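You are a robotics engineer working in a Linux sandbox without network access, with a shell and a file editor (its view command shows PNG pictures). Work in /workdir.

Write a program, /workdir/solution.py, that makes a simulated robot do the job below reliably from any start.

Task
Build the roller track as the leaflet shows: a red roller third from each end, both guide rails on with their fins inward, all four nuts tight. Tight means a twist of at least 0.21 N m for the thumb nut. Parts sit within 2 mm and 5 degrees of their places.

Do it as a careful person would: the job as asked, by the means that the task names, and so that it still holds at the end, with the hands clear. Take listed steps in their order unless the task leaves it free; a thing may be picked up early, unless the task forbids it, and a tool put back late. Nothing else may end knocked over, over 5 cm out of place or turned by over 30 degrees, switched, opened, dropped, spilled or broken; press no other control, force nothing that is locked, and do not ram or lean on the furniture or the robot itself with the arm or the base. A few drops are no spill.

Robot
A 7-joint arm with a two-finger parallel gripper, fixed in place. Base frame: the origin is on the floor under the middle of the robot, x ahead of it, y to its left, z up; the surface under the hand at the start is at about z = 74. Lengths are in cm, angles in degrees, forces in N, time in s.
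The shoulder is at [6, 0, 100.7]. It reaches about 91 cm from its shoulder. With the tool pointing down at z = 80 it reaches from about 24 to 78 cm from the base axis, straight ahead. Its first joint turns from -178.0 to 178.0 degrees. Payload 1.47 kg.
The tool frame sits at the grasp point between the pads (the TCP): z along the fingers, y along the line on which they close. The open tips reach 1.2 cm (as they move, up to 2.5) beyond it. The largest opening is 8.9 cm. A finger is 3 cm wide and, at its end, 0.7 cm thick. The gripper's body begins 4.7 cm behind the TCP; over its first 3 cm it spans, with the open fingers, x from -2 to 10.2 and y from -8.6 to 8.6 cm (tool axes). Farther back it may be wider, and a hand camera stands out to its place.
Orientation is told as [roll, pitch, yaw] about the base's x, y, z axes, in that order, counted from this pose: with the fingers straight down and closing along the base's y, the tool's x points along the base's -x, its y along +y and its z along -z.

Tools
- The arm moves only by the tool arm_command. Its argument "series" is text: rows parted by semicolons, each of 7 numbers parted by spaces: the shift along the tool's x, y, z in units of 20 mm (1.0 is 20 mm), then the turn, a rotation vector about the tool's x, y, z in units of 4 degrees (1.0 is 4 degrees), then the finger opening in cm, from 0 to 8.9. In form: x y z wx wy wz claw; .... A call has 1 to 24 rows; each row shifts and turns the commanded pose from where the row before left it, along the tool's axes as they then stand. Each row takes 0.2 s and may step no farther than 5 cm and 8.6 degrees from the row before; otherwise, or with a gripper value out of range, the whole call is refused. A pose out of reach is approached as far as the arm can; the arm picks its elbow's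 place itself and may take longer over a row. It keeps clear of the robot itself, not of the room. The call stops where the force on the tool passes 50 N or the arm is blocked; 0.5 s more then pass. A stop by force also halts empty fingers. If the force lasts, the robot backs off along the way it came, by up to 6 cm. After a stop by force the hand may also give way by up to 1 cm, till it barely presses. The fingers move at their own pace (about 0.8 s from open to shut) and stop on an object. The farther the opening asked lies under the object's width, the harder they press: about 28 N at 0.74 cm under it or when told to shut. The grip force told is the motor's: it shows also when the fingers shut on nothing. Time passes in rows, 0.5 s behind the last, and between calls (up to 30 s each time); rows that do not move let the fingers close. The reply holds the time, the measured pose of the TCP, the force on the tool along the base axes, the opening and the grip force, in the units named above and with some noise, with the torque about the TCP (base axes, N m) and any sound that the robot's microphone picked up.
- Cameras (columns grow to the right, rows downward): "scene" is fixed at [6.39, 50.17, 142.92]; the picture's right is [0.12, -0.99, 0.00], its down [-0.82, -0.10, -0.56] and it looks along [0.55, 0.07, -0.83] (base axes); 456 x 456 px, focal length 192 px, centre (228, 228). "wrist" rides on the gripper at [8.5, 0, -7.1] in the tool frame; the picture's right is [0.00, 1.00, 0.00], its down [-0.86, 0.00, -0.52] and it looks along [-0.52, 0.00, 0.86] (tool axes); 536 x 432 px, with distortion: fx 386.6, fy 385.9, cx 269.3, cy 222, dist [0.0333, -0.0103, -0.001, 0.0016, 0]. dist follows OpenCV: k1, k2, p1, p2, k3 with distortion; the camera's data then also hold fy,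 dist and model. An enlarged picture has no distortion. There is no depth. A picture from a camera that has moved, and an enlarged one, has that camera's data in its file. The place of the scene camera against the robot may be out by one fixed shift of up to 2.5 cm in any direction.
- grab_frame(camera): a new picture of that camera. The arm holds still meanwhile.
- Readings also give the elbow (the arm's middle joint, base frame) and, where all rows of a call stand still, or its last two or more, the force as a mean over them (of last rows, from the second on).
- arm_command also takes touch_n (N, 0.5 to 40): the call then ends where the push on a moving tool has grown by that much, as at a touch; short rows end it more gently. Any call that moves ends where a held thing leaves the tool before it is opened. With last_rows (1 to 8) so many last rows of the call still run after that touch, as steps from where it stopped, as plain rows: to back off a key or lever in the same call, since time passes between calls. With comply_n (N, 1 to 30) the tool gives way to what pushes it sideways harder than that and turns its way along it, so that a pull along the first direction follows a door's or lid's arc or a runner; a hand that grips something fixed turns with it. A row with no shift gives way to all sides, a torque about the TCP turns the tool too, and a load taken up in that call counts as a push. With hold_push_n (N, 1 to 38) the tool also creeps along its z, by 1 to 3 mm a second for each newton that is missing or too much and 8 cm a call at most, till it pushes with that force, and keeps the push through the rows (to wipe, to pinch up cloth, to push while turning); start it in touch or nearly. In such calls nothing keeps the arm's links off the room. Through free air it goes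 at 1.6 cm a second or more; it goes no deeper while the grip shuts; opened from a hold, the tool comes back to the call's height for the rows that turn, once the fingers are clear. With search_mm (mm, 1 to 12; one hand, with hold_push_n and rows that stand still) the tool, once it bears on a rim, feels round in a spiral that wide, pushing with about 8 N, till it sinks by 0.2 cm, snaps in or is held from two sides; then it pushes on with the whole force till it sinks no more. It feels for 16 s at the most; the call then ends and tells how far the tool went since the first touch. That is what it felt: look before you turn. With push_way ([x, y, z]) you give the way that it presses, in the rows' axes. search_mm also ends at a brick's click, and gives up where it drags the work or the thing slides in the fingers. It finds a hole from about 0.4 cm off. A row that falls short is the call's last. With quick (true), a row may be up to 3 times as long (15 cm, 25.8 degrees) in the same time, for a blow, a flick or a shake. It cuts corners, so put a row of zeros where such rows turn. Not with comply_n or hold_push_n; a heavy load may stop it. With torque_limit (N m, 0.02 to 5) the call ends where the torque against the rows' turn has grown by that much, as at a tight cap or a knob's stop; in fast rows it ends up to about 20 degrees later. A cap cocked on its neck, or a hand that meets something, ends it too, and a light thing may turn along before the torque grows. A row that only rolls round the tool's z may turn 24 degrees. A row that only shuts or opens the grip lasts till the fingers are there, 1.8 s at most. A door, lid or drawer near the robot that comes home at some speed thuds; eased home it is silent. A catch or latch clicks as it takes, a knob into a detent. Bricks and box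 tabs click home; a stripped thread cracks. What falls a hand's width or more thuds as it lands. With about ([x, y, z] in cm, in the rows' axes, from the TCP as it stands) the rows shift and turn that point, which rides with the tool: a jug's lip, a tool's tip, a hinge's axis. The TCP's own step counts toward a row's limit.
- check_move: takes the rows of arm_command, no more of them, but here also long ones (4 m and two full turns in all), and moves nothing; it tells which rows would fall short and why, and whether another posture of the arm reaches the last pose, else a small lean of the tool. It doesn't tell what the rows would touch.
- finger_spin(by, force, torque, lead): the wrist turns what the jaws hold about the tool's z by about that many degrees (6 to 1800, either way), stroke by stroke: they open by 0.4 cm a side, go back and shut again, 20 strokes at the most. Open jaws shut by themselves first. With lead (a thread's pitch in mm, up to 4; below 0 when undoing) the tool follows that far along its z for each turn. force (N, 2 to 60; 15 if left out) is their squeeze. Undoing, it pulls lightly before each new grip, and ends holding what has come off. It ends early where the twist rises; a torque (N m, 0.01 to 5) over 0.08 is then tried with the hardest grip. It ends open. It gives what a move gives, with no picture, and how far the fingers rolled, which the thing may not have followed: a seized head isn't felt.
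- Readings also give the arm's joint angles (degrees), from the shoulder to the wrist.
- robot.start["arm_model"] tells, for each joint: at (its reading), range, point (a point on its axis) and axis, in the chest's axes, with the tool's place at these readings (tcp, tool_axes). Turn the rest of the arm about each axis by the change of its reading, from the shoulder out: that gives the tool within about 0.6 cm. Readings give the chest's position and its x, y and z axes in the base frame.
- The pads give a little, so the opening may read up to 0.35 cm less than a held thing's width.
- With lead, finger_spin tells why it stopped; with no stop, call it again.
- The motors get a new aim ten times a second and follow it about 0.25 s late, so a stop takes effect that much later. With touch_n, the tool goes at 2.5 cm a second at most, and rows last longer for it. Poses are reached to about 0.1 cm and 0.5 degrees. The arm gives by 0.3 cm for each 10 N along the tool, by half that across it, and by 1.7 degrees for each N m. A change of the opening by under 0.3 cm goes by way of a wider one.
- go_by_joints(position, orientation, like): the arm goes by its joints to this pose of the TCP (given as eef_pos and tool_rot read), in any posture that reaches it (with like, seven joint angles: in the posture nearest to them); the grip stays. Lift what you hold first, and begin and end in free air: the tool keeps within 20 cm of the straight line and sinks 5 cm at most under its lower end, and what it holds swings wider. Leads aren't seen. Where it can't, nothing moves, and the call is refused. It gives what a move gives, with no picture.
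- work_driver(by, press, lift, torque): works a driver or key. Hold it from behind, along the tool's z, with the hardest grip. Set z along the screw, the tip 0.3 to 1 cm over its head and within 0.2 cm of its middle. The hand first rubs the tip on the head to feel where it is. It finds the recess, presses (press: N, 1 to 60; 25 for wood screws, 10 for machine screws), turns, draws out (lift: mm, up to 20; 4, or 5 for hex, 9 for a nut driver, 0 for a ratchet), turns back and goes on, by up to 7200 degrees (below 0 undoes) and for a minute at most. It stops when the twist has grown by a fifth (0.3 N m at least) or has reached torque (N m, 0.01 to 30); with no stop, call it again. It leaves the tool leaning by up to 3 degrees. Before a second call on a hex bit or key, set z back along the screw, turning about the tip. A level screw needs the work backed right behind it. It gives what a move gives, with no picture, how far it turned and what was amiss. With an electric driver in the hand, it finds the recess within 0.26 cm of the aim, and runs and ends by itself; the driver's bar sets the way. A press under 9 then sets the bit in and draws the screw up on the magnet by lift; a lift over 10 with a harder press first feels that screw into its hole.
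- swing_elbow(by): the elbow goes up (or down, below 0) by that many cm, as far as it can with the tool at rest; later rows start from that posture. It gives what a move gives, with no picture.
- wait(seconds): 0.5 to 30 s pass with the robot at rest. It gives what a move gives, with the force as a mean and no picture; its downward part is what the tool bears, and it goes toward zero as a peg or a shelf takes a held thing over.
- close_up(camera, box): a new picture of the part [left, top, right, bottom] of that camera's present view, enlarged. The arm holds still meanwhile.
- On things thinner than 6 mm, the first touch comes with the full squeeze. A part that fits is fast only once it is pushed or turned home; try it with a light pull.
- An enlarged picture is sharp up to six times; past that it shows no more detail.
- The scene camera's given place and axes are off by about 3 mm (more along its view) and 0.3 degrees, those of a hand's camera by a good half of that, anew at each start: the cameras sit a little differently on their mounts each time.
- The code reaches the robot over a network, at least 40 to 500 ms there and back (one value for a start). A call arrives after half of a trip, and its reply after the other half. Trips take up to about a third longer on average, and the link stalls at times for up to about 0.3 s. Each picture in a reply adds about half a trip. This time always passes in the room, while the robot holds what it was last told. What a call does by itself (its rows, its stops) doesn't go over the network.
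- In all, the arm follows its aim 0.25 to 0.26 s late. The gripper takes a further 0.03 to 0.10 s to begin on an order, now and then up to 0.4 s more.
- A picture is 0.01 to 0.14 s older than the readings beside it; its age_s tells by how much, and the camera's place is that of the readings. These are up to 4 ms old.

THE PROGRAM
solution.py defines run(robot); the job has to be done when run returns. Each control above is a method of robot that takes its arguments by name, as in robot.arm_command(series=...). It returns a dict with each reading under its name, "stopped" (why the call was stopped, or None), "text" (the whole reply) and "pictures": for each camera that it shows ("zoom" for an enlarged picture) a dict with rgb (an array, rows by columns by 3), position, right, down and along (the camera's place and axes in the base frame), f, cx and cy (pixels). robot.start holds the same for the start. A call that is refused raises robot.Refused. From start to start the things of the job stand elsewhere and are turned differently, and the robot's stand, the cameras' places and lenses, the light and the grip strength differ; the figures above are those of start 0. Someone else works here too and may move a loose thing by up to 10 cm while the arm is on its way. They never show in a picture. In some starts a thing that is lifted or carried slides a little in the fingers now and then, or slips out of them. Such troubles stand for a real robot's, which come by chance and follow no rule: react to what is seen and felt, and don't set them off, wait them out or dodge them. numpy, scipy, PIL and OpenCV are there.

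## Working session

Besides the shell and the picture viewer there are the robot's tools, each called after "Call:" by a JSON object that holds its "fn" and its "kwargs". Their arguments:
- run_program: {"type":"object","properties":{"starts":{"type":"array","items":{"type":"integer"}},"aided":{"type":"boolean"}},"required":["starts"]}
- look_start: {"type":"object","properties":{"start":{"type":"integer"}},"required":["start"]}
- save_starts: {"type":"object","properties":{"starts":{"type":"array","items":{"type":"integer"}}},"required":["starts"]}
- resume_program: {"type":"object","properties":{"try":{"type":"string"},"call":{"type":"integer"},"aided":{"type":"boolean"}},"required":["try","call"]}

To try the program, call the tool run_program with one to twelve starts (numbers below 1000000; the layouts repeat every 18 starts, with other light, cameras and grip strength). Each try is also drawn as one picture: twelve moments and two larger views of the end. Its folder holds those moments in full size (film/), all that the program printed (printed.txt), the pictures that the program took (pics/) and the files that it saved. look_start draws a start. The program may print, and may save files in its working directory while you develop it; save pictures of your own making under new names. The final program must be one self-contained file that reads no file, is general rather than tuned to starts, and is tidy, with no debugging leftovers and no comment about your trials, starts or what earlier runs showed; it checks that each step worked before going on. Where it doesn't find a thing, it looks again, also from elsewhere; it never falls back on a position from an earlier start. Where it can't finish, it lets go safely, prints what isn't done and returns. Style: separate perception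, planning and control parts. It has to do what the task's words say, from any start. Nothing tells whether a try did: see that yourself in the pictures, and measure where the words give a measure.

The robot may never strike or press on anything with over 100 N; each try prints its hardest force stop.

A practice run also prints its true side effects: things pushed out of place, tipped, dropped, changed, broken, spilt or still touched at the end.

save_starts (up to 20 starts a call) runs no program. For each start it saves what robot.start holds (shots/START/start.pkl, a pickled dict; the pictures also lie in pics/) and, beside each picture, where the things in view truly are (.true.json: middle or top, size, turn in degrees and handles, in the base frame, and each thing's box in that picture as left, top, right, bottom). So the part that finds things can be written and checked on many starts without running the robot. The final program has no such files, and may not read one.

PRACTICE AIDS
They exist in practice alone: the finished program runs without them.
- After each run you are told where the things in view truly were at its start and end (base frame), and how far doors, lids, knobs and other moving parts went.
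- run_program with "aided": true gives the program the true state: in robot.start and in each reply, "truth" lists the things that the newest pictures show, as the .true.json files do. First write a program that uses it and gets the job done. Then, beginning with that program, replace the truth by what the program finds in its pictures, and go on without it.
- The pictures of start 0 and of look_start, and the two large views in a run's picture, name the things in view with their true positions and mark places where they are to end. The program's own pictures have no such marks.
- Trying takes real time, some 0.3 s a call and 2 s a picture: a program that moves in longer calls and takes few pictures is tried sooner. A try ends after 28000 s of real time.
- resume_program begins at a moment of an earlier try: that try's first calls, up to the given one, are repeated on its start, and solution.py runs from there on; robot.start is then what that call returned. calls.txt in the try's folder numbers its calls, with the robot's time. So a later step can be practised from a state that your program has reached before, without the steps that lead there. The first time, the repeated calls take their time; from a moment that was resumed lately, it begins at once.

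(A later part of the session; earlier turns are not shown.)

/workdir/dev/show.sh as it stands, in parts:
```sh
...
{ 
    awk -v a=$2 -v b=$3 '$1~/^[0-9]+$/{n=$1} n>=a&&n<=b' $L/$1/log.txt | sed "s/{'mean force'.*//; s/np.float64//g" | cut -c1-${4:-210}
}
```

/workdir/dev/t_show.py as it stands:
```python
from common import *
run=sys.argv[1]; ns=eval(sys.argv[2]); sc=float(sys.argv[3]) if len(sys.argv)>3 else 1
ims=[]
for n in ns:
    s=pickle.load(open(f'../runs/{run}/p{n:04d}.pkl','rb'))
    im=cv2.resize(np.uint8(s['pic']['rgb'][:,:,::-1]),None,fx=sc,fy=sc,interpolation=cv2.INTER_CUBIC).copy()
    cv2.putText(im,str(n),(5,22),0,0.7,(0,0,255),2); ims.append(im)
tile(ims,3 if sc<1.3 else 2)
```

Call:
{"fn": "run_program", "kwargs": {"starts": [108,109,110,111,112,113,114,115,116,117,118,119]}}

```text
start 108: the program ran to its end; ended at 1426 s after 398 calls; force stops 0; side effects: none; picture: runs/027_start108/film.png
truly, at the start (base frame, cm): roller middle [10.1, 53.7, 75.6], turned -27.0 degrees; roller middle [13.1, 52.2, 75.6], turned -27.0 degrees; brake roller middle [21.9, 47.7, 75.6], turned -27.0 degrees; roller middle [16.0, 50.7, 75.6], turned -27.0 degrees; roller middle [18.9, 49.2, 75.6], turned -27.0 degrees; roller middle [50.1, 17.9, 75.6], turned -32.0 degrees; roller middle [52.8, 16.2, 75.6], turned -32.0 degrees; brake roller middle [47.3, 19.7, 75.6], turned -32.0 degrees; roller middle [55.6, 14.4, 75.6], turned -32.0 degrees; roller middle [58.4, 12.6, 75.6], turned -32.0 degrees; guide rail middle [46.2, 47.3, 75.1], turned -44.0 degrees; guide rail middle [49.8, 51.8, 75.1], turned 138.0 degrees; thumb nut middle [26.7, 62.8, 74.7], turned 122.0 degrees; thumb nut middle [33.8, 66.9, 74.7], turned -25.0 degrees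; thumb nut middle [62.4, 35.5, 74.7], turned -168.0 degrees; thumb nut middle [74.4, 34.2, 74.7], turned -82.0 degrees
truly, at the end (base frame, cm): roller middle [30.5, 47.0, 76.8], turned -45.0 degrees; roller middle [32.3, 45.2, 76.8], turned -45.0 degrees; brake roller middle [34.1, 43.4, 76.8], turned -45.0 degrees; roller middle [36.0, 41.6, 76.8], turned -45.0 degrees; roller middle [37.9, 39.7, 76.8], turned -45.0 degrees; roller middle [41.5, 35.9, 76.8], turned -45.0 degrees; roller middle [39.7, 37.9, 76.8], turned -45.0 degrees; brake roller middle [43.3, 34.1, 76.8], turned -45.0 degrees; roller middle [45.2, 32.4, 76.8], turned -45.0 degrees; roller middle [47.0, 30.4, 76.8], turned -45.0 degrees; guide rail middle [43.8, 43.7, 78.7], turned -45.0 degrees; guide rail middle [33.8, 33.8, 78.7], turned 135.0 degrees; thumb nut middle [23.3, 43.8, 78.8], turned 83.0 degrees; thumb nut middle [33.6, 54.2, 78.8], turned -66.0 degrees; thumb nut middle [43.8, 23.3, 78.8], turned 166.0 degrees; thumb nut middle [54.2, 33.7, 78.8], turned -96.0 degrees
The roller track is built.

start 109: the program ran to its end; ended at 1451 s after 398 calls; force stops 0; side effects: none; picture: runs/027_start109/film.png
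truly, at the start (base frame, cm): roller middle [18.6, 59.2, 75.6], turned -40.0 degrees; roller middle [21.1, 57.1, 75.6], turned -40.0 degrees; brake roller middle [28.7, 50.7, 75.6], turned -40.0 degrees; roller middle [23.6, 55.0, 75.6], turned -40.0 degrees; roller middle [26.2, 52.9, 75.6], turned -40.0 degrees; roller middle [61.6, 14.1, 75.6], turned -36.0 degrees; roller middle [64.2, 12.2, 75.6], turned -36.0 degrees; brake roller middle [58.9, 16.0, 75.6], turned -36.0 degrees; roller middle [66.8, 10.3, 75.6], turned -36.0 degrees; roller middle [69.6, 8.3, 75.6], turned -36.0 degrees; guide rail middle [51.6, 45.2, 75.1], turned -45.0 degrees; guide rail middle [54.9, 47.9, 75.1], turned 135.0 degrees; thumb nut middle [26.2, 29.5, 74.7], turned -85.0 degrees; thumb nut middle [36.3, 76.7, 74.7], turned -13.0 degrees; thumb nut middle [65.1, 27.4, 74.7], turned -33.0 degrees; thumb nut middle [80.5, 15.7, 74.7], turned -18.0 degrees
truly, at the end (base frame, cm): roller middle [34.0, 43.5, 76.8], turned -45.0 degrees; roller middle [35.8, 41.6, 76.8], turned -45.0 degrees; brake roller middle [37.6, 39.8, 76.8], turned -45.0 degrees; roller middle [39.5, 38.0, 76.8], turned -45.0 degrees; roller middle [41.4, 36.2, 76.8], turned -45.0 degrees; roller middle [43.2, 34.2, 76.8], turned -45.0 degrees; roller middle [45.0, 32.4, 76.8], turned -45.0 degrees; brake roller middle [46.9, 30.6, 76.8], turned -45.0 degrees; roller middle [48.7, 28.8, 76.8], turned -45.0 degrees; roller middle [50.5, 26.9, 76.8], turned -45.0 degrees; guide rail middle [47.2, 40.2, 78.7], turned -45.0 degrees; guide rail middle [37.4, 30.2, 78.7], turned 135.0 degrees; thumb nut middle [26.9, 40.3, 78.8], turned -122.0 degrees; thumb nut middle [37.2, 50.6, 78.8], turned -7.0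 degrees; thumb nut middle [47.4, 19.8, 78.8], turned -61.0 degrees; thumb nut middle [57.7, 30.1, 78.8], turned -33.0 degrees
The roller track is built.

start 110: the program ran to its end; ended at 1342 s after 397 calls; force stops 0; side effects: none; picture: runs/027_start110/film.png
truly, at the start (base frame, cm): roller middle [39.8, 27.8, 75.6], turned -89.0 degrees; roller middle [39.8, 24.5, 75.6], turned -89.0 degrees; brake roller middle [39.9, 14.6, 75.6], turned -89.0 degrees; roller middle [39.8, 21.2, 75.6], turned -89.0 degrees; roller middle [39.9, 17.9, 75.6], turned -89.0 degrees; roller middle [34.5, -30.2, 75.6], turned -92.0 degrees; roller middle [34.4, -33.4, 75.6], turned -92.0 degrees; brake roller middle [34.6, -26.9, 75.6], turned -92.0 degrees; roller middle [34.2, -36.7, 75.6], turned -92.0 degrees; roller middle [34.1, -40.1, 75.6], turned -92.0 degrees; guide rail middle [56.2, -4.5, 75.1], turned -83.0 degrees; guide rail middle [62.7, -5.0, 75.1], turned 90.0 degrees; thumb nut middle [55.4, 24.4, 74.7], turned 31.0 degrees; thumb nut middle [53.9, 19.1, 74.7], turned 100.0 degrees; roller rest middle [39.8, 21.2, 74.9], turned -89.0 degrees
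truly, at the end (base frame, cm): roller middle [44.8, 6.6, 76.8], turned -90.0 degrees; roller middle [44.9, 4.0, 76.8], turned -90.0 degrees; brake roller middle [44.8, 1.5, 76.8], turned -90.0 degrees; roller middle [44.8, -1.1, 76.8], turned -90.0 degrees; roller middle [44.9, -3.7, 76.8], turned -90.0 degrees; roller middle [44.8, -6.3, 76.8], turned -90.0 degrees; roller middle [44.9, -8.9, 76.8], turned -90.0 degrees; brake roller middle [44.8, -11.5, 76.8], turned -90.0 degrees; roller middle [44.8, -14.2, 76.8], turned -90.0 degrees; roller middle [44.9, -16.7, 76.8], turned -90.0 degrees; guide rail middle [51.9, -5.0, 78.7], turned -90.0 degrees; guide rail middle [37.8, -5.0, 78.7], turned 90.0 degrees; thumb nut middle [37.5, 9.5, 78.8], turned -31.0 degrees; thumb nut middle [52.1, 9.5, 78.8], turned -14.0 degrees; thumb nut middle [52.1, -19.5, 78.8], turned -153.0 degrees; leaflet middle [79.5, 5.6, 87.3], turned -78.0 degrees
near left nut: the fingers did not close on the part
The roller track is built.

start 111: the program ran to its end; ended at 1433 s after 421 calls; force stops 0; side effects: none; picture: runs/027_start111/film.png
truly, at the start (base frame, cm): roller middle [20.8, 45.0, 75.6], turned -36.0 degrees; roller middle [23.5, 43.1, 75.6], turned -36.0 degrees; brake roller middle [31.5, 37.3, 75.6], turned -36.0 degrees; roller middle [26.1, 41.2, 75.6], turned -36.0 degrees; roller middle [28.8, 39.3, 75.6], turned -36.0 degrees; roller middle [58.3, 1.1, 75.6], turned -59.0 degrees; roller middle [59.9, -1.6, 75.6], turned -59.0 degrees; brake roller middle [56.6, 4.0, 75.6], turned -59.0 degrees; roller middle [61.6, -4.5, 75.6], turned -59.0 degrees; roller middle [63.3, -7.4, 75.6], turned -59.0 degrees; guide rail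 middle [54.0, 31.3, 75.1], turned -45.0 degrees; guide rail middle [59.2, 34.9, 75.1], turned 139.0 degrees; thumb nut middle [49.4, 53.1, 74.7], turned -143.0 degrees; thumb nut middle [33.4, 57.9, 74.7], turned 15.0 degrees; thumb nut middle [72.8, 19.4, 74.7], turned -154.0 degrees; thumb nut middle [80.0, 10.4, 74.7], turned 35.0 degrees
truly, at the end (base frame, cm): roller middle [37.6, 32.9, 76.8], turned -45.0 degrees; roller middle [39.4, 31.1, 76.8], turned -45.0 degrees; brake roller middle [41.2, 29.2, 76.8], turned -45.0 degrees; roller middle [43.1, 27.4, 76.8], turned -45.0 degrees; roller middle [44.9, 25.6, 76.8], turned -45.0 degrees; roller middle [46.8, 23.8, 76.8], turned -45.0 degrees; roller middle [48.6, 21.9, 76.8], turned -45.0 degrees; brake roller middle [50.4, 20.1, 76.8], turned -45.0 degrees; roller middle [52.3, 18.2, 76.8], turned -45.0 degrees; roller middle [54.1, 16.3, 76.8], turned -45.0 degrees; guide rail middle [50.7, 29.6, 78.7], turned -45.0 degrees; guide rail middle [40.9, 19.6, 78.7], turned 135.0 degrees; thumb nut middle [30.4, 29.7, 78.8], turned 60.0 degrees; thumb nut middle [40.7, 40.0, 78.8], turned -27.0 degrees; thumb nut middle [50.9, 9.2, 78.8], turned 173.0 degrees; thumb nut middle [61.2, 19.5, 78.8], turned 23.0 degrees
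near left nut: the fingers did not close on the part
The roller track is built.

start 112: the program ran to its end; ended at 1429 s after 397 calls; force stops 0; side effects: none; picture: runs/027_start112/film.png
truly, at the start (base frame, cm): roller middle [19.3, 52.0, 75.6], turned -37.0 degrees; roller middle [21.9, 50.0, 75.6], turned -37.0 degrees; brake roller middle [29.8, 44.0, 75.6], turned -37.0 degrees; roller middle [24.5, 48.0, 75.6], turned -37.0 degrees; roller middle [27.2, 46.0, 75.6], turned -37.0 degrees; roller middle [57.3, 5.8, 75.6], turned -47.0 degrees; roller middle [59.5, 3.4, 75.6], turned -47.0 degrees; brake roller middle [55.1, 8.2, 75.6], turned -47.0 degrees; roller middle [61.8, 1.0, 75.6], turned -47.0 degrees; roller middle [64.1, -1.4, 75.6], turned -47.0 degrees; guide rail middle [51.4, 45.1, 75.1], turned -43.0 degrees; guide rail middle [62.7, 44.4, 75.1], turned 138.0 degrees; thumb nut middle [35.3, 58.3, 74.7], turned 15.0 degrees; thumb nut middle [30.8, 61.5, 74.7], turned 48.0 degrees; thumb nut middle [66.9, 25.8, 74.7], turned 39.0 degrees; thumb nut middle [80.1, 3.5, 74.7], turned 109.0 degrees
truly, at the end (base frame, cm): roller middle [37.6, 40.0, 76.8], turned -45.0 degrees; roller middle [39.4, 38.1, 76.8], turned -45.0 degrees; brake roller middle [41.2, 36.2, 76.8], turned -45.0 degrees; roller middle [43.1, 34.5, 76.8], turned -45.0 degrees; roller middle [44.9, 32.6, 76.8], turned -45.0 degrees; roller middle [46.7, 30.8, 76.8], turned -45.0 degrees; roller middle [48.6, 28.9, 76.8], turned -45.0 degrees; brake roller middle [50.4, 27.1, 76.8], turned -45.0 degrees; roller middle [52.2, 25.2, 76.8], turned -45.0 degrees; roller middle [54.1, 23.4, 76.8], turned -45.0 degrees; guide rail middle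 [50.7, 36.6, 78.7], turned -45.0 degrees; guide rail middle [40.8, 26.7, 78.7], turned 135.0 degrees; thumb nut middle [30.4, 36.8, 78.8], turned -78.0 degrees; thumb nut middle [40.7, 47.1, 78.8], turned 1.0 degrees; thumb nut middle [50.9, 16.3, 78.8], turned 6.0 degrees; thumb nut middle [61.2, 26.6, 78.8], turned -79.0 degrees
The roller track is built.

start 113: the program ran to its end; ended at 1482 s after 405 calls; force stops 0; side effects: none; picture: runs/027_start113/film.png
truly, at the start (base frame, cm): roller middle [0.1, 60.4, 75.6], turned -36.0 degrees; roller middle [2.7, 58.4, 75.6], turned -36.0 degrees; brake roller middle [10.7, 52.6, 75.6], turned -36.0 degrees; roller middle [5.4, 56.5, 75.6], turned -36.0 degrees; roller middle [8.1, 54.5, 75.6], turned -36.0 degrees; roller middle [42.5, 18.0, 75.6], turned -40.0 degrees; roller middle [44.9, 15.9, 75.6], turned -40.0 degrees; brake roller middle [39.9, 20.1, 75.6], turned -40.0 degrees; roller middle [47.4, 13.8, 75.6], turned -40.0 degrees; roller middle [50.0, 11.6, 75.6], turned -40.0 degrees; guide rail middle [33.9, 52.5, 75.1], turned -41.0 degrees; guide rail middle [39.5, 56.1, 75.1], turned 134.0 degrees; thumb nut middle [52.6, 34.7, 74.7], turned -133.0 degrees; thumb nut middle [62.4, 32.1, 74.7], turned 25.0 degrees; roller rest middle [44.9, 15.9, 74.9], turned -40.0 degrees
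truly, at the end (base frame, cm): roller middle [19.9, 50.6, 76.8], turned -45.0 degrees; roller middle [21.7, 48.7, 76.8], turned -45.0 degrees; brake roller middle [23.6, 46.9, 76.8], turned -45.0 degrees; roller middle [25.3, 45.1, 76.8], turned -45.0 degrees; roller middle [27.2, 43.1, 76.8], turned -45.0 degrees; roller middle [29.1, 41.4, 76.8], turned -45.0 degrees; roller middle [31.0, 39.6, 76.8], turned -45.0 degrees; brake roller middle [32.7, 37.7, 76.8], turned -45.0 degrees; roller middle [34.5, 35.9, 76.8], turned -45.0 degrees; roller middle [36.4, 33.9, 76.8], turned -45.0 degrees; guide rail middle [33.1, 47.3, 78.7], turned -45.0 degrees; guide rail middle [23.2, 37.3, 78.7], turned 135.0 degrees; thumb nut middle [23.1, 57.7, 78.8], turned 85.0 degrees; thumb nut middle [33.2, 26.9, 78.8], turned -153.0 degrees; thumb nut middle [43.6, 37.2, 78.8], turned 12.0 degrees; leaflet middle [45.6, 75.7, 87.3], turned -54.0 degrees
The roller track is built.

start 114: the program ran to its end; ended at 1133 s after 351 calls; force stops 0; side effects: none; picture: runs/027_start114/film.png
truly, at the start (base frame, cm): roller middle [39.9, 30.8, 75.6], turned -89.0 degrees; roller middle [39.9, 27.5, 75.6], turned -89.0 degrees; brake roller middle [40.1, 17.6, 75.6], turned -89.0 degrees; roller middle [40.0, 24.2, 75.6], turned -89.0 degrees; roller middle [40.1, 20.9, 75.6], turned -89.0 degrees; roller middle [45.2, -25.3, 75.6], turned -75.0 degrees; roller middle [46.0, -28.4, 75.6], turned -75.0 degrees; brake roller middle [44.3, -22.1, 75.6], turned -75.0 degrees; roller middle [46.9, -31.6, 75.6], turned -75.0 degrees; roller middle [47.7, -34.9, 75.6], turned -75.0 degrees; guide rail middle [61.2, 0.0, 75.1], turned -88.0 degrees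; guide rail middle [70.2, 2.1, 75.1], turned 84.0 degrees; thumb nut middle [64.5, 23.4, 74.7], turned -157.0 degrees; thumb nut middle [38.1, 36.0, 74.7], turned -179.0 degrees; thumb nut middle [62.4, -22.7, 74.7], turned -141.0 degrees; thumb nut middle [67.2, -30.9, 74.7], turned 137.0 degrees
truly, at the end (base frame, cm): roller middle [49.7, 11.7, 76.8], turned -90.0 degrees; roller middle [49.8, 9.1, 76.8], turned -90.0 degrees; brake roller middle [49.8, 6.5, 76.8], turned -90.0 degrees; roller middle [49.9, 3.9, 76.8], turned -90.0 degrees; roller middle [49.9, 1.3, 76.8], turned -90.0 degrees; roller middle [49.9, -1.3, 76.8], turned -90.0 degrees; roller middle [49.8, -3.9, 76.8], turned -90.0 degrees; brake roller middle [49.9, -6.5, 76.8], turned -90.0 degrees; roller middle [49.8, -9.1, 76.8], turned -90.0 degrees; roller middle [49.7, -11.7, 76.8], turned -90.0 degrees; guide rail middle [56.8, -0.1, 78.8], turned -90.0 degrees; guide rail middle [42.8, 0.0, 78.7], turned 90.0 degrees; thumb nut middle [57.1, 14.5, 78.8], turned -150.0 degrees; roller rest middle [40.0, 24.0, 74.9], turned -89.0 degrees; leaflet middle [86.2, -2.7, 87.3], turned -96.0 degrees; roller rest middle [46.2, -29.0, 74.9], turned -75.0 degrees
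far right nut: the hand did not get where it was sent
far right nut: the hand did not get where it was sent
far right nut: the hand did not get where it was sent
far right nut: the hand did not get where it was sent
far right nut: the hand did not get where it was sent
far right nut: the hand did not get where it was sent
far right nut: the hand did not get where it was sent
far right nut: the hand did not get where it was sent
Stopped: gave up on the far right nut
Not done: far right nut.

start 115: the program ran to its end; ended at 1738 s after 625 calls; force stops 0; side effects: none; picture: runs/027_start115/film.png
truly, at the start (base frame, cm): roller middle [22.3, 54.3, 75.6], turned -56.0 degrees; roller middle [24.2, 51.6, 75.6], turned -56.0 degrees; brake roller middle [29.8, 43.4, 75.6], turned -56.0 degrees; roller middle [26.0, 48.8, 75.6], turned -56.0 degrees; roller middle [27.9, 46.1, 75.6], turned -56.0 degrees; roller middle [63.3, 15.3, 75.6], turned -45.0 degrees; roller middle [65.5, 13.0, 75.6], turned -45.0 degrees; brake roller middle [60.9, 17.6, 75.6], turned -45.0 degrees; roller middle [67.9, 10.7, 75.6], turned -45.0 degrees; roller middle [70.3, 8.3, 75.6], turned -45.0 degrees; guide rail middle [54.6, 43.9, 75.1], turned -46.0 degrees; guide rail middle [63.4, 43.9, 75.1], turned 131.0 degrees; thumb nut middle [38.4, 57.9, 74.7], turned -35.0 degrees; thumb nut middle [47.1, 67.1, 74.7], turned 119.0 degrees; thumb nut middle [72.3, 23.9, 74.7], turned -154.0 degrees; thumb nut middle [73.9, 1.6, 74.7], turned 45.0 degrees
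truly, at the end (base frame, cm): roller middle [41.1, 43.5, 76.8], turned -45.0 degrees; roller middle [42.9, 41.6, 76.8], turned -45.0 degrees; brake roller middle [44.7, 39.9, 76.8], turned -45.0 degrees; roller middle [46.6, 38.0, 76.8], turned -45.0 degrees; roller middle [48.5, 36.1, 76.8], turned -45.0 degrees; roller middle [52.1, 32.4, 76.8], turned -45.0 degrees; roller middle [50.3, 34.4, 76.8], turned -45.0 degrees; brake roller middle [53.9, 30.7, 76.8], turned -45.0 degrees; roller middle [55.8, 28.8, 76.8], turned -45.0 degrees; roller middle [57.6, 26.9, 76.8], turned -45.0 degrees; guide rail middle [54.4, 40.2, 78.8], turned -45.0 degrees; guide rail middle [44.4, 30.4, 78.7], turned 135.0 degrees; thumb nut middle [33.9, 40.3, 78.8], turned -70.0 degrees; thumb nut middle [44.3, 50.6, 78.8], turned 159.0 degrees; thumb nut middle [64.4, 31.1, 79.5], turned 37.0 degrees; thumb nut middle [54.4, 19.8, 78.8], turned 35.0 degrees
far right nut: the part is not where it should be in the fingers
far right nut: the nut did not get tight: the grip shut on nothing
far right nut: no loose nut is to be seen
far right nut: no loose nut is to be seen
far right nut: no loose nut is to be seen
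far right nut: no loose nut is to be seen
far right nut: no loose nut is to be seen
far right nut: no loose nut is to be seen
Stopped: gave up on the far right nut
Not done: far right nut.

start 116: the program ran to its end; ended at 1399 s after 425 calls; force stops 0; side effects: none; picture: runs/027_start116/film.png
truly, at the start (base frame, cm): roller middle [16.2, 55.3, 75.6], turned -48.0 degrees; roller middle [18.4, 52.8, 75.6], turned -48.0 degrees; brake roller middle [25.0, 45.4, 75.6], turned -48.0 degrees; roller middle [20.6, 50.4, 75.6], turned -48.0 degrees; roller middle [22.8, 47.9, 75.6], turned -48.0 degrees; roller middle [56.5, 16.6, 75.6], turned -54.0 degrees; roller middle [58.3, 14.0, 75.6], turned -54.0 degrees; brake roller middle [54.5, 19.3, 75.6], turned -54.0 degrees; roller middle [60.3, 11.3, 75.6], turned -54.0 degrees; roller middle [62.3, 8.6, 75.6], turned -54.0 degrees; guide rail middle [52.4, 43.7, 75.1], turned -41.0 degrees; guide rail middle [58.3, 46.7, 75.1], turned 134.0 degrees; thumb nut middle [36.2, 56.2, 74.7], turned -131.0 degrees; thumb nut middle [41.4, 74.6, 74.7], turned 62.0 degrees; thumb nut middle [64.9, 26.9, 74.7], turned 42.0 degrees; thumb nut middle [76.6, 33.8, 74.7], turned -100.0 degrees
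truly, at the end (base frame, cm): roller middle [34.0, 43.6, 76.8], turned -45.0 degrees; roller middle [35.9, 41.7, 76.8], turned -45.0 degrees; brake roller middle [37.6, 39.8, 76.8], turned -45.0 degrees; roller middle [39.5, 38.0, 76.8], turned -45.0 degrees; roller middle [41.3, 36.1, 76.8], turned -45.0 degrees; roller middle [43.2, 34.3, 76.8], turned -45.0 degrees; roller middle [45.0, 32.4, 76.8], turned -45.0 degrees; brake roller middle [46.9, 30.7, 76.8], turned -45.0 degrees; roller middle [48.6, 28.8, 76.8], turned -45.0 degrees; roller middle [50.6, 27.0, 76.8], turned -45.0 degrees; guide rail middle [47.3, 40.1, 78.7], turned -45.0 degrees; guide rail middle [37.3, 30.3, 78.7], turned 135.0 degrees; thumb nut middle [26.9, 40.3, 78.8], turned 115.0 degrees; thumb nut middle [37.2, 50.6, 78.8], turned 30.0 degrees; thumb nut middle [47.4, 19.8, 78.8], turned 15.0 degrees; thumb nut middle [57.7, 30.1, 78.8], turned -127.0 degrees
black roller in slot 2: the part slipped out of the fingers
far guide rail: the part slipped out of the fingers
The roller track is built.

start 117: the program ran to its end; ended at 1398 s after 389 calls; force stops 0; side effects: none; picture: runs/027_start117/film.png
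truly, at the start (base frame, cm): roller middle [9.0, 49.8, 75.6], turned -45.0 degrees; roller middle [11.3, 47.5, 75.6], turned -45.0 degrees; brake roller middle [18.4, 40.6, 75.6], turned -45.0 degrees; roller middle [13.7, 45.2, 75.6], turned -45.0 degrees; roller middle [16.0, 42.9, 75.6], turned -45.0 degrees; roller middle [52.2, 11.1, 75.6], turned -48.0 degrees; roller middle [54.4, 8.7, 75.6], turned -48.0 degrees; brake roller middle [50.0, 13.6, 75.6], turned -48.0 degrees; roller middle [56.6, 6.3, 75.6], turned -48.0 degrees; roller middle [58.8, 3.7, 75.6], turned -48.0 degrees; guide rail middle [50.0, 34.3, 75.1], turned -49.0 degrees; guide rail middle [53.0, 45.8, 75.1], turned 125.0 degrees; thumb nut middle [28.7, 56.4, 74.7], turned 24.0 degrees; thumb nut middle [24.4, 51.5, 74.7], turned 177.0 degrees; thumb nut middle [68.1, 31.8, 74.7], turned -123.0 degrees; thumb nut middle [73.0, 13.0, 74.7], turned 76.0 degrees
truly, at the end (base frame, cm): roller middle [30.5, 40.0, 76.8], turned -45.0 degrees; roller middle [32.3, 38.1, 76.8], turned -45.0 degrees; brake roller middle [34.2, 36.3, 76.8], turned -45.0 degrees; roller middle [36.0, 34.4, 76.8], turned -45.0 degrees; roller middle [37.8, 32.6, 76.8], turned -45.0 degrees; roller middle [39.6, 30.8, 76.8], turned -45.0 degrees; roller middle [41.5, 28.9, 76.8], turned -45.0 degrees; brake roller middle [43.3, 27.1, 76.8], turned -45.0 degrees; roller middle [45.2, 25.3, 76.8], turned -45.0 degrees; roller middle [47.0, 23.3, 76.8], turned -45.0 degrees; guide rail middle [43.6, 36.7, 78.7], turned -45.0 degrees; guide rail middle [33.9, 26.7, 78.7], turned 135.0 degrees; thumb nut middle [33.6, 47.1, 78.8], turned -16.0 degrees; thumb nut middle [23.3, 36.8, 78.8], turned 138.0 degrees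; thumb nut middle [43.8, 16.3, 78.8], turned -155.0 degrees; thumb nut middle [54.2, 26.6, 78.8], turned 67.0 degrees
The roller track is built.

start 118: the program ran to its end; ended at 1507 s after 400 calls; force stops 0; side effects: none; picture: runs/027_start118/film.png
truly, at the start (base frame, cm): roller middle [11.6, 52.1, 75.6], turned -50.0 degrees; roller middle [13.7, 49.6, 75.6], turned -50.0 degrees; brake roller middle [20.1, 42.0, 75.6], turned -50.0 degrees; roller middle [15.8, 47.1, 75.6], turned -50.0 degrees; roller middle [18.0, 44.6, 75.6], turned -50.0 degrees; roller middle [58.6, 15.8, 75.6], turned -26.0 degrees; roller middle [61.5, 14.3, 75.6], turned -26.0 degrees; brake roller middle [55.7, 17.2, 75.6], turned -26.0 degrees; roller middle [64.5, 12.9, 75.6], turned -26.0 degrees; roller middle [67.5, 11.4, 75.6], turned -26.0 degrees; guide rail middle [48.4, 45.4, 75.1], turned -51.0 degrees; guide rail middle [53.9, 49.5, 75.1], turned 138.0 degrees; thumb nut middle [31.2, 58.6, 74.7], turned 25.0 degrees; thumb nut middle [23.1, 61.6, 74.7], turned 33.0 degrees; thumb nut middle [66.8, 26.9, 74.7], turned -157.0 degrees; thumb nut middle [77.1, 22.0, 74.7], turned -122.0 degrees
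truly, at the end (base frame, cm): roller middle [34.0, 43.5, 76.8], turned -45.0 degrees; roller middle [35.9, 41.6, 76.8], turned -45.0 degrees; brake roller middle [37.7, 39.8, 76.8], turned -45.0 degrees; roller middle [39.5, 38.0, 76.8], turned -45.0 degrees; roller middle [41.4, 36.2, 76.8], turned -45.0 degrees; roller middle [43.2, 34.4, 76.8], turned -45.0 degrees; roller middle [45.0, 32.4, 76.8], turned -45.0 degrees; brake roller middle [46.9, 30.7, 76.8], turned -45.0 degrees; roller middle [48.6, 28.8, 76.8], turned -45.0 degrees; roller middle [50.5, 26.9, 76.8], turned -45.0 degrees; guide rail middle [47.3, 40.1, 78.7], turned -45.0 degrees; guide rail middle [37.3, 30.3, 78.7], turned 135.0 degrees; thumb nut middle [26.9, 40.3, 78.8], turned -9.0 degrees; thumb nut middle [37.2, 50.6, 78.8], turned -18.0 degrees; thumb nut middle [57.7, 30.1, 78.8], turned -178.0 degrees; thumb nut middle [47.4, 19.8, 78.8], turned -141.0 degrees
far guide rail: the fingers did not close on the part
The roller track is built.

start 119: the program ran to its end; ended at 1388 s after 432 calls; force stops 0; side effects: none; picture: runs/027_start119/film.png
truly, at the start (base frame, cm): roller middle [25.1, 57.1, 75.6], turned -47.0 degrees; roller middle [27.3, 54.7, 75.6], turned -47.0 degrees; brake roller middle [34.0, 47.4, 75.6], turned -47.0 degrees; roller middle [29.5, 52.2, 75.6], turned -47.0 degrees; roller middle [31.8, 49.8, 75.6], turned -47.0 degrees; roller middle [65.2, 18.7, 75.6], turned -63.0 degrees; roller middle [66.6, 15.9, 75.6], turned -63.0 degrees; brake roller middle [63.6, 21.6, 75.6], turned -63.0 degrees; roller middle [68.2, 12.9, 75.6], turned -63.0 degrees; roller middle [69.7, 9.9, 75.6], turned -63.0 degrees; guide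 rail middle [62.4, 40.0, 75.1], turned -43.0 degrees; guide rail middle [56.8, 53.5, 75.1], turned 137.0 degrees; thumb nut middle [36.7, 59.4, 74.7], turned 54.0 degrees; thumb nut middle [35.9, 73.3, 74.7], turned -58.0 degrees; thumb nut middle [47.5, 16.9, 74.7], turned -43.0 degrees; thumb nut middle [79.0, 25.5, 74.7], turned -83.0 degrees
truly, at the end (base frame, cm): roller middle [41.1, 43.6, 76.8], turned -45.0 degrees; roller middle [42.8, 41.6, 76.8], turned -45.0 degrees; brake roller middle [44.8, 39.8, 76.8], turned -45.0 degrees; roller middle [46.5, 37.9, 76.8], turned -45.0 degrees; roller middle [48.4, 36.2, 76.8], turned -45.0 degrees; roller middle [50.3, 34.3, 76.8], turned -45.0 degrees; roller middle [52.2, 32.5, 76.8], turned -45.0 degrees; brake roller middle [53.9, 30.6, 76.8], turned -45.0 degrees; roller middle [55.8, 28.8, 76.8], turned -45.0 degrees; roller middle [57.7, 27.0, 76.8], turned -45.0 degrees; guide rail middle [54.3, 40.1, 78.7], turned -45.0 degrees; guide rail middle [44.5, 30.3, 78.7], turned 135.0 degrees; thumb nut middle [33.9, 40.3, 78.8], turned 62.0 degrees; thumb nut middle [44.3, 50.6, 78.8], turned -178.0 degrees; thumb nut middle [54.4, 19.8, 78.8], turned -75.0 degrees; thumb nut middle [64.8, 30.1, 78.8], turned -73.0 degrees
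black roller in slot 1: the part slipped out of the fingers
The roller track is built.
```

```bash
cd /workdir/runs/027_start114; awk '/===== far left nut 0/{p=1} p' log.txt | sed 's/np.float64//g' | sed -E 's/ F \[[^]]*\] T \[[^]]*\]//; s/\{.mean force[^}]*\}//' | cut -c1-330 | sed -n 20,70p
```

```text
332 arm_co 12 {'touch_n': 3} t 961.8 [57.08, 14.49, 81.38] [-0.1, 0.0, -164.1] g 2.72 27.7 J [10, 23, 7, 114, -4, 44, 2] stopped in row 9: the force on the tool changed by as much as was asked; the commanded pos 
# height 0.62 [-0.053, -0.013, 0.62]
# height 0.62 [-0.053, -0.013, 0.62]
333 finger 1 {'by': 1800, 'torque': 0.3, 'lead': 1.0} t 1023.9 [57.12, 14.5, 81.13] [-0.4, 0.3, 4.9] g 4.15 0.0 J [49, 29, -36, 112, 23, 47, 176]  
334 arm_co 1  t 1024.7 [57.07, 14.37, 81.09] [-0.1, 0.0, 4.8] g 4.15 0.0 J [49, 28, -36, 113, 23, 46, 175]  
335 finger 1 {'by': 1800, 'torque': 0.3, 'lead': 1.0} t 1084.4 [57.05, 14.58, 80.84] [-0.6, 0.0, 4.4] g 4.15 0.0 J [51, 30, -38, 112, 24, 46, 175]  
336 arm_co 1  t 1085.3 [57.12, 14.49, 80.85] [0.1, 0.0, 4.5] g 4.15 0.1 J [51, 30, -38, 112, 25, 46, 174]  
337 finger 1 {'by': 1800, 'torque': 0.3, 'lead': 1.0} t 1113.0 [57.07, 14.49, 80.82] [0.0, -0.2, 13.9] g 4.15 0.0 J [47, 28, -34, 113, 22, 45, 167] the twist at the wrist rose to the torque asked for 
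338 arm_co 3  t 1114.3 [57.18, 14.47, 83.64] [0.0, -0.2, 13.9] g 4.15 0.1 J [48, 25, -35, 112, 19, 48, 169]  
339 arm_co 1  t 1115.7 [57.2, 14.44, 83.66] [0.0, -0.2, 13.9] g 0.0 15.2 J [48, 25, -35, 112, 19, 48, 169]  
340 arm_co 14 {'touch_n': 3} t 1119.0 [57.17, 14.48, 81.96] [0.0, -0.2, 13.9] g 0.0 14.7 J [47, 27, -34, 113, 20, 46, 168] stopped in row 13: the force on the tool changed by as much as was asked; the commanded po 
# nut top -0.054 True
341 arm_co 4  t 1120.5 [56.98, 14.53, 87.88] [0.0, -0.3, 13.9] g 0.0 14.6 J [50, 20, -37, 110, 15, 54, 171]  
342 arm_co 1  t 1122.3 [57.03, 14.52, 87.9] [0.0, -0.2, 13.9] g 8.89 0.1 J [50, 20, -37, 110, 15, 54, 171]  
343 grab_frame {'camera': 'wrist'} 
# check far left nut 1 sup 0.881 off [0.061, 0.021, 0.024] True
# ===== far right nut 0
344 arm_co 24  t 1124.9 [53.66, 7.7, 88.53] [-0.1, -0.6, -35.5] g 8.89 0.1 J [72, 102, -116, 115, 90, 118, 175]  {'out of reach, approached as far as the arm can': 'row 8 (row 8: joint 7 at its end (1 is at the shoulder); short by 0.4 cm and 3.0 degrees)'}
# SETBACK the hand did not get where it was sent
# ===== far right nut 1
345 arm_co 24  t 1126.0 [53.56, 7.49, 88.45] [0.0, 0.0, -35.6] g 8.89 0.0 J [72, 101, -116, 115, 90, 118, 175]  {'out of reach, approached as far as the arm can': 'row 2 (row 2: joint 7 at its end (1 is at the shoulder); short by 1.0 cm and 8.0 degrees)'}
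# SETBACK the hand did not get where it was sent
# ===== far right nut 2
346 arm_co 24  t 1127.2 [53.56, 7.49, 88.45] [0.0, 0.0, -35.6] g 8.89 0.0 J [72, 101, -116, 115, 90, 118, 175]  {'out of reach, approached as far as the arm can': 'row 2 (row 2: joint 7 at its end (1 is at the shoulder); short by 0.8 cm and 8.0 degrees)'}
# SETBACK the hand did not get where it was sent
# ===== far right nut 3
347 arm_co 24  t 1128.2 [53.56, 7.49, 88.45] [0.0, 0.0, -35.6] g 8.89 0.1 J [72, 101, -116, 115, 90, 118, 175]  {'out of reach, approached as far as the arm can': 'row 2 (row 2: joint 7 at its end (1 is at the shoulder); short by 0.9 cm and 8.0 degrees)'}
# SETBACK the hand did not get where it was sent
# ===== far right nut 4
348 arm_co 24  t 1129.3 [53.56, 7.49, 88.45] [0.0, 0.0, -35.6] g 8.89 0.0 J [72, 101, -116, 115, 90, 118, 175]  {'out of reach, approached as far as the arm can': 'row 2 (row 2: joint 7 at its end (1 is at the shoulder); short by 0.8 cm and 8.0 degrees)'}
# SETBACK the hand did not get where it was sent
# ===== far right nut 5
349 arm_co 24  t 1130.4 [53.56, 7.49, 88.45] [0.0, 0.0, -35.6] g 8.89 0.2 J [72, 101, -116, 115, 90, 118, 175]  {'out of reach, approached as far as the arm can': 'row 2 (row 2: joint 7 at its end (1 is at the shoulder); short by 0.9 cm and 8.0 degrees)'}
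# SETBACK the hand did not get where it was sent
# ===== far right nut 6
350 arm_co 24  t 1131.5 [53.56, 7.49, 88.45] [0.0, 0.0, -35.6] g 8.89 0.1 J [72, 101, -116, 115, 90, 118, 175]  {'out of reach, approached as far as the arm can': 'row 2 (row 2: joint 7 at its end (1 is at the shoulder); short by 1.1 cm and 8.0 degrees)'}
# SETBACK the hand did not get where it was sent
# ===== far right nut 7
351 arm_co 24  t 1132.6 [53.56, 7.49, 88.45] [0.0, 0.0, -35.6] g 8.89 0.1 J [72, 101, -116, 115, 90, 118, 175]  {'out of reach, approached as far as the arm can': 'row 2 (row 2: joint 7 at its end (1 is at the shoulder); short by 1.0 cm and 8.0 degrees)'}
# SETBACK the hand did not get where it was sent
```

```bash
cd /workdir/runs/027_start115; awk '/===== far right nut 0/{p=1} /===== far right nut 3/{p=0} p' log.txt | sed 's/np.float64//g' | sed -E 's/ T \[[^]]*\]//; s/\{.mean force[^}]*\}//; s/ J \[[^]]*\]//' | cut -c1-260 | head -90
```

```text
# ===== far right nut 0
403 arm_co 10  t 1217.2 [55.78, 46.06, 88.77] [0.0, 22.0, -137.1] F [0.7, 0.1, -0.9] g 8.87 0.1  
404 grab_frame {'camera': 'wrist'} 
# hint [56.817, 46.941, 74.056] 1.0 [([56.9, 46.9, 74.0], 1.0)]
405 arm_co 7  t 1221.1 [56.9, 46.93, 84.35] [0.1, 0.1, -137.0] F [0.1, -0.9, 0.3] g 8.87 0.0  
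406 grab_frame {'camera': 'wrist'} 
# refit [56.889, 46.878, 74.002] nut [(0, (0.01), (0.99), (1.15)), (180, (0.41), (0.96), (1.06))]
# grasp [56.886, 46.875, 76.742] tw 0.0 lean 0.0 3.9 0.0 None
407 arm_co 5  t 1223.4 [56.9, 46.93, 84.36] [0.1, 0.1, -137.0] F [0.0, 0.0, -0.3] g 3.87 0.0  
408 arm_co 4 {'touch_n': 10} t 1226.4 [56.7, 46.84, 78.55] [0.1, 0.1, -137.0] F [0.4, -0.3, 0.3] g 3.87 0.0  
409 arm_co 2  t 1227.4 [56.88, 46.9, 78.7] [0.1, 0.1, -137.5] F [0.0, -0.3, 0.2] g 3.87 0.1  
410 arm_co 5 {'touch_n': 4} t 1229.0 [56.97, 46.88, 76.88] [0.1, 0.1, -137.5] F [0.7, -0.6, 1.0] g 3.87 0.0  
411 arm_co 1  t 1229.9 [56.97, 46.88, 76.87] [0.1, 0.1, -137.5] F [0.5, -0.3, 1.3] g 2.79 21.8  
412 arm_co 17  t 1234.0 [64.73, 30.05, 83.56] [0.2, 0.3, -152.6] F [-0.3, 0.3, 0.6] g 2.79 22.1  
413 grab_frame {'camera': 'wrist'} 
# held nut [-0.068, -0.017, 2.878] was [-0.071, -0.0, 2.878] sup 0.96
414 arm_co 2 {'touch_n': 10} t 1235.5 [64.77, 30.07, 82.2] [0.2, 0.3, -152.6] F [-0.1, 0.0, -0.2] g 2.79 22.3  
415 arm_co 2  t 1236.5 [64.89, 30.19, 82.18] [-0.2, -0.1, -152.6] F [0.8, 0.6, 0.9] g 2.79 21.6  
# miss [[0.008, -0.009, 1.26]]
416 arm_co 11 {'touch_n': 3} t 1238.1 [65.01, 30.36, 81.83] [-0.1, -0.1, -152.6] F [-0.4, -0.7, 0.3] g 2.79 22.0 stopped in row 5: the force on the tool changed by as much as was asked; the commanded pos 
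# height 0.91 [-0.022, 0.194, 0.91]
417 arm_co 2 {'hold_push_n': 8, 'search_mm': 5} t 1242.2 [65.11, 30.31, 81.1] [0.1, -0.8, -152.9] F [0.1, 0.3, 0.8] g 2.72 22.2 stopped in row 2: it sank and bears again, or is held from two sides; the commanded pose i 
# height 0.181 [0.083, 0.193, 0.181]
418 arm_co 6  t 1244.1 [64.99, 30.23, 83.11] [0.1, -0.1, -152.8] F [0.6, -0.7, 0.5] g 2.72 22.0  
419 grab_frame {'camera': 'wrist'} 
# held nut [-0.585, -0.009, 2.878] was [-0.068, 0.0, 2.878] sup 0.54
420 wait 1 {'seconds': 0.5} t 1245.3 [64.99, 30.23, 83.09] [0.1, -0.1, -152.8] F [0.4, 0.3, -0.9] g 2.72 21.5  
# SETBACK the part is not where it should be in the fingers
421 arm_co 16  t 1249.2 [56.94, 46.79, 80.08] [0.1, -0.1, -137.5] F [0.6, 0.4, -0.6] g 2.72 21.8  
422 arm_co 3 {'touch_n': 10} t 1250.8 [57.03, 46.76, 78.06] [0.1, -0.1, -137.5] F [-0.4, 1.5, 0.6] g 2.72 22.0  
423 arm_co 12 {'touch_n': 3} t 1254.1 [56.95, 46.84, 76.57] [0.1, -0.1, -137.5] F [-0.3, -0.1, 0.2] g 2.72 22.5 stopped in row 12: the force on the tool changed by as much as was asked; the commanded po 
424 arm_co 1  t 1255.1 [56.94, 46.85, 76.56] [0.1, -0.1, -137.5] F [-0.2, -0.1, -0.3] g 3.63 0.0  
425 arm_co 6  t 1256.8 [56.84, 46.89, 84.56] [0.1, 0.0, -137.5] F [0.1, -1.4, -0.1] g 3.63 0.0  
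# ===== far right nut 1
426 arm_co 10  t 1260.0 [63.45, 29.34, 92.97] [-0.2, 22.2, -152.8] F [-0.1, -0.6, 0.1] g 8.89 0.0  
427 grab_frame {'camera': 'wrist'} 
428 arm_co 9  t 1263.5 [55.98, 45.73, 88.92] [0.0, 22.2, -137.6] F [-0.3, 0.1, -0.5] g 8.89 0.1  
429 grab_frame {'camera': 'wrist'} 
# hint [56.925, 46.832, 73.992] 1.0 [([56.7, 46.6, 74.0], 1.0)]
430 arm_co 7  t 1267.6 [56.67, 46.51, 84.42] [0.1, 0.3, -137.5] F [0.9, 0.0, -0.5] g 8.89 0.1  
431 grab_frame {'camera': 'wrist'} 
# refit [56.709, 46.615, 73.999] nut [(0, (0.01), (0.99), (1.15)), (180, (0.39), (0.97), (1.08))]
# grasp [56.707, 46.613, 76.742] tw -0.0 lean 0.0 3.9 0.0 None
432 arm_co 5  t 1269.9 [56.67, 46.51, 84.43] [0.1, 0.4, -137.5] F [0.6, -0.2, 0.7] g 3.88 0.1  
433 arm_co 4 {'touch_n': 10} t 1272.9 [56.7, 46.72, 78.71] [0.1, 0.3, -137.5] F [-0.4, 0.2, -0.2] g 3.88 0.0  
434 arm_co 2  t 1273.9 [56.67, 46.62, 78.84] [0.1, 0.3, -137.5] F [0.9, 0.0, -0.7] g 3.88 0.1  
435 arm_co 6 {'touch_n': 4} t 1275.7 [56.74, 46.54, 76.68] [0.1, 0.3, -137.5] F [0.4, 0.3, 0.2] g 3.88 0.0  
436 arm_co 1  t 1276.8 [56.77, 46.55, 76.73] [-0.3, 0.1, -137.5] F [-0.4, -0.3, 0.3] g 2.67 22.1  
437 arm_co 17  t 1280.9 [64.8, 30.37, 83.72] [0.0, 0.2, -152.7] F [0.2, -0.5, -1.4] g 2.67 21.2  
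438 grab_frame {'camera': 'wrist'} 
# held nut [-0.013, -0.02, 2.738] was [-0.009, 0.0, 2.738] sup 0.968
439 arm_co 2 {'touch_n': 10} t 1282.4 [64.71, 30.31, 82.1] [0.0, 0.2, -152.7] F [0.6, 0.9, 0.8] g 2.67 22.0  
440 arm_co 2  t 1283.3 [64.9, 30.13, 82.03] [-0.1, 0.2, -152.7] F [-0.1, -0.3, -0.3] g 2.67 22.1  
441 arm_co 2  t 1284.3 [64.89, 30.14, 82.04] [-0.1, 0.2, -152.7] F [-0.1, -0.9, -0.3] g 2.67 22.1  
442 arm_co 2  t 1285.3 [64.79, 30.21, 82.15] [0.1, -0.3, -153.1] F [-0.9, 0.5, -0.9] g 2.67 21.7  
# miss [[-0.049, -0.026, 1.37]]
443 arm_co 12 {'touch_n': 3} t 1287.3 [64.83, 30.17, 81.4] [0.1, -0.3, -153.1] F [1.4, -1.0, -2.6] g 2.7 21.3 stopped in row 8: the force on the tool changed by as much as was asked; the commanded pos 
# height 0.62 [0.008, -0.027, 0.62]
# height 0.62 [0.008, -0.027, 0.62]
444 finger 1 {'by': 1800, 'torque': 0.3, 'lead': 1.0} t 1307.3 [64.21, 30.85, 81.86] [-0.1, -0.1, -143.1] F [0.0, 0.6, 0.5] g 1.39 22.0 the grip shut on nothing 
# SETBACK the nut did not get tight: the grip shut on nothing
445 arm_co 4  t 1308.6 [64.21, 30.76, 87.75] [-0.1, -0.1, -143.0] F [0.7, -0.6, 0.4] g 3.54 0.0  
# ===== far right nut 2
446 arm_co 8  t 1311.4 [63.66, 29.59, 92.81] [-0.1, 21.8, -152.8] F [0.4, -0.4, 0.9] g 8.89 0.0  
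447 grab_frame {'camera': 'wrist'} 
448 arm_co 12  t 1315.8 [42.61, 29.48, 112.54] [-0.2, 38.1, -141.0] F [-0.3, 0.1, 0.4] g 8.89 0.0  
449 grab_frame {'camera': 'wrist'} 
450 arm_co 11  t 1319.6 [19.69, 44.61, 112.79] [0.2, 37.8, -107.0] F [0.4, 0.2, 0.5] g 8.89 0.1  
451 grab_frame {'camera': 'wrist'} 
452 arm_co 18  t 1325.1 [52.94, 4.14, 112.83] [0.1, 38.1, -174.9] F [-0.6, -0.6, -0.8] g 8.89 0.1  
453 grab_frame {'camera': 'wrist'} 
454 arm_co 13  t 1329.2 [63.11, 30.8, 92.92] [0.1, 22.2, -151.7] F [0.3, -0.9, 0.5] g 8.89 0.1  
455 grab_frame {'camera': 'wrist'} 
# hint [64.947, 30.821, 78.991] 1.0 []
456 arm_co 15  t 1334.1 [48.07, -0.5, 112.69] [0.1, 5.1, 179.4] F [-1.0, -1.0, 0.4] g 8.89 0.0  
457 grab_frame {'camera': 'wrist'} 
458 arm_co 12  t 1339.1 [38.54, 26.71, 112.52] [0.0, 5.1, -141.0] F [0.0, 0.1, 0.7] g 8.89 0.0  
459 grab_frame {'camera': 'wrist'} 
460 arm_co 12  t 1345.4 [14.13, 41.12, 112.89] [0.0, 5.0, -100.9] F [0.0, -0.5, 0.3] g 8.89 0.1  
461 grab_frame {'camera': 'wrist'} 
462 arm_co 9  t 1351.0 [12.05, 57.78, 112.62] [-0.2, 29.9, -96.0] F [0.3, -0.7, 0.3] g 8.89 0.0  
463 grab_frame {'camera': 'wrist'} 
464 arm_co 12  t 1355.3 [40.11, 47.31, 112.22] [-0.1, 30.1, -126.0] F [0.2, 0.3, -0.1] g 8.89 0.1  
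465 grab_frame {'camera': 'wrist'} 
466 arm_co 12  t 1360.6 [59.22, 23.53, 112.98] [-0.2, 30.1, -156.3] F [0.6, -0.3, -0.6] g 8.89 0.1  
467 grab_frame {'camera': 'wrist'} 
468 arm_co 10  t 1365.0 [63.24, 31.02, 92.82] [0.1, 22.0, -151.8] F [0.6, -0.6, 0.0] g 8.89 0.1  
469 grab_frame {'camera': 'wrist'} 
# hint [64.919, 30.619, 78.985] 1.0 []
470 arm_co 15  t 1370.1 [63.71, -6.06, 112.93] [-0.4, 29.9, 173.8] F [0.9, 0.4, 0.6] g 8.89 0.0  
```

```bash
cd /workdir/dev; python3 t_show.py 027_start115 '[413,419,431,438,447,455]' 1.25
```

```text
(no output)
```

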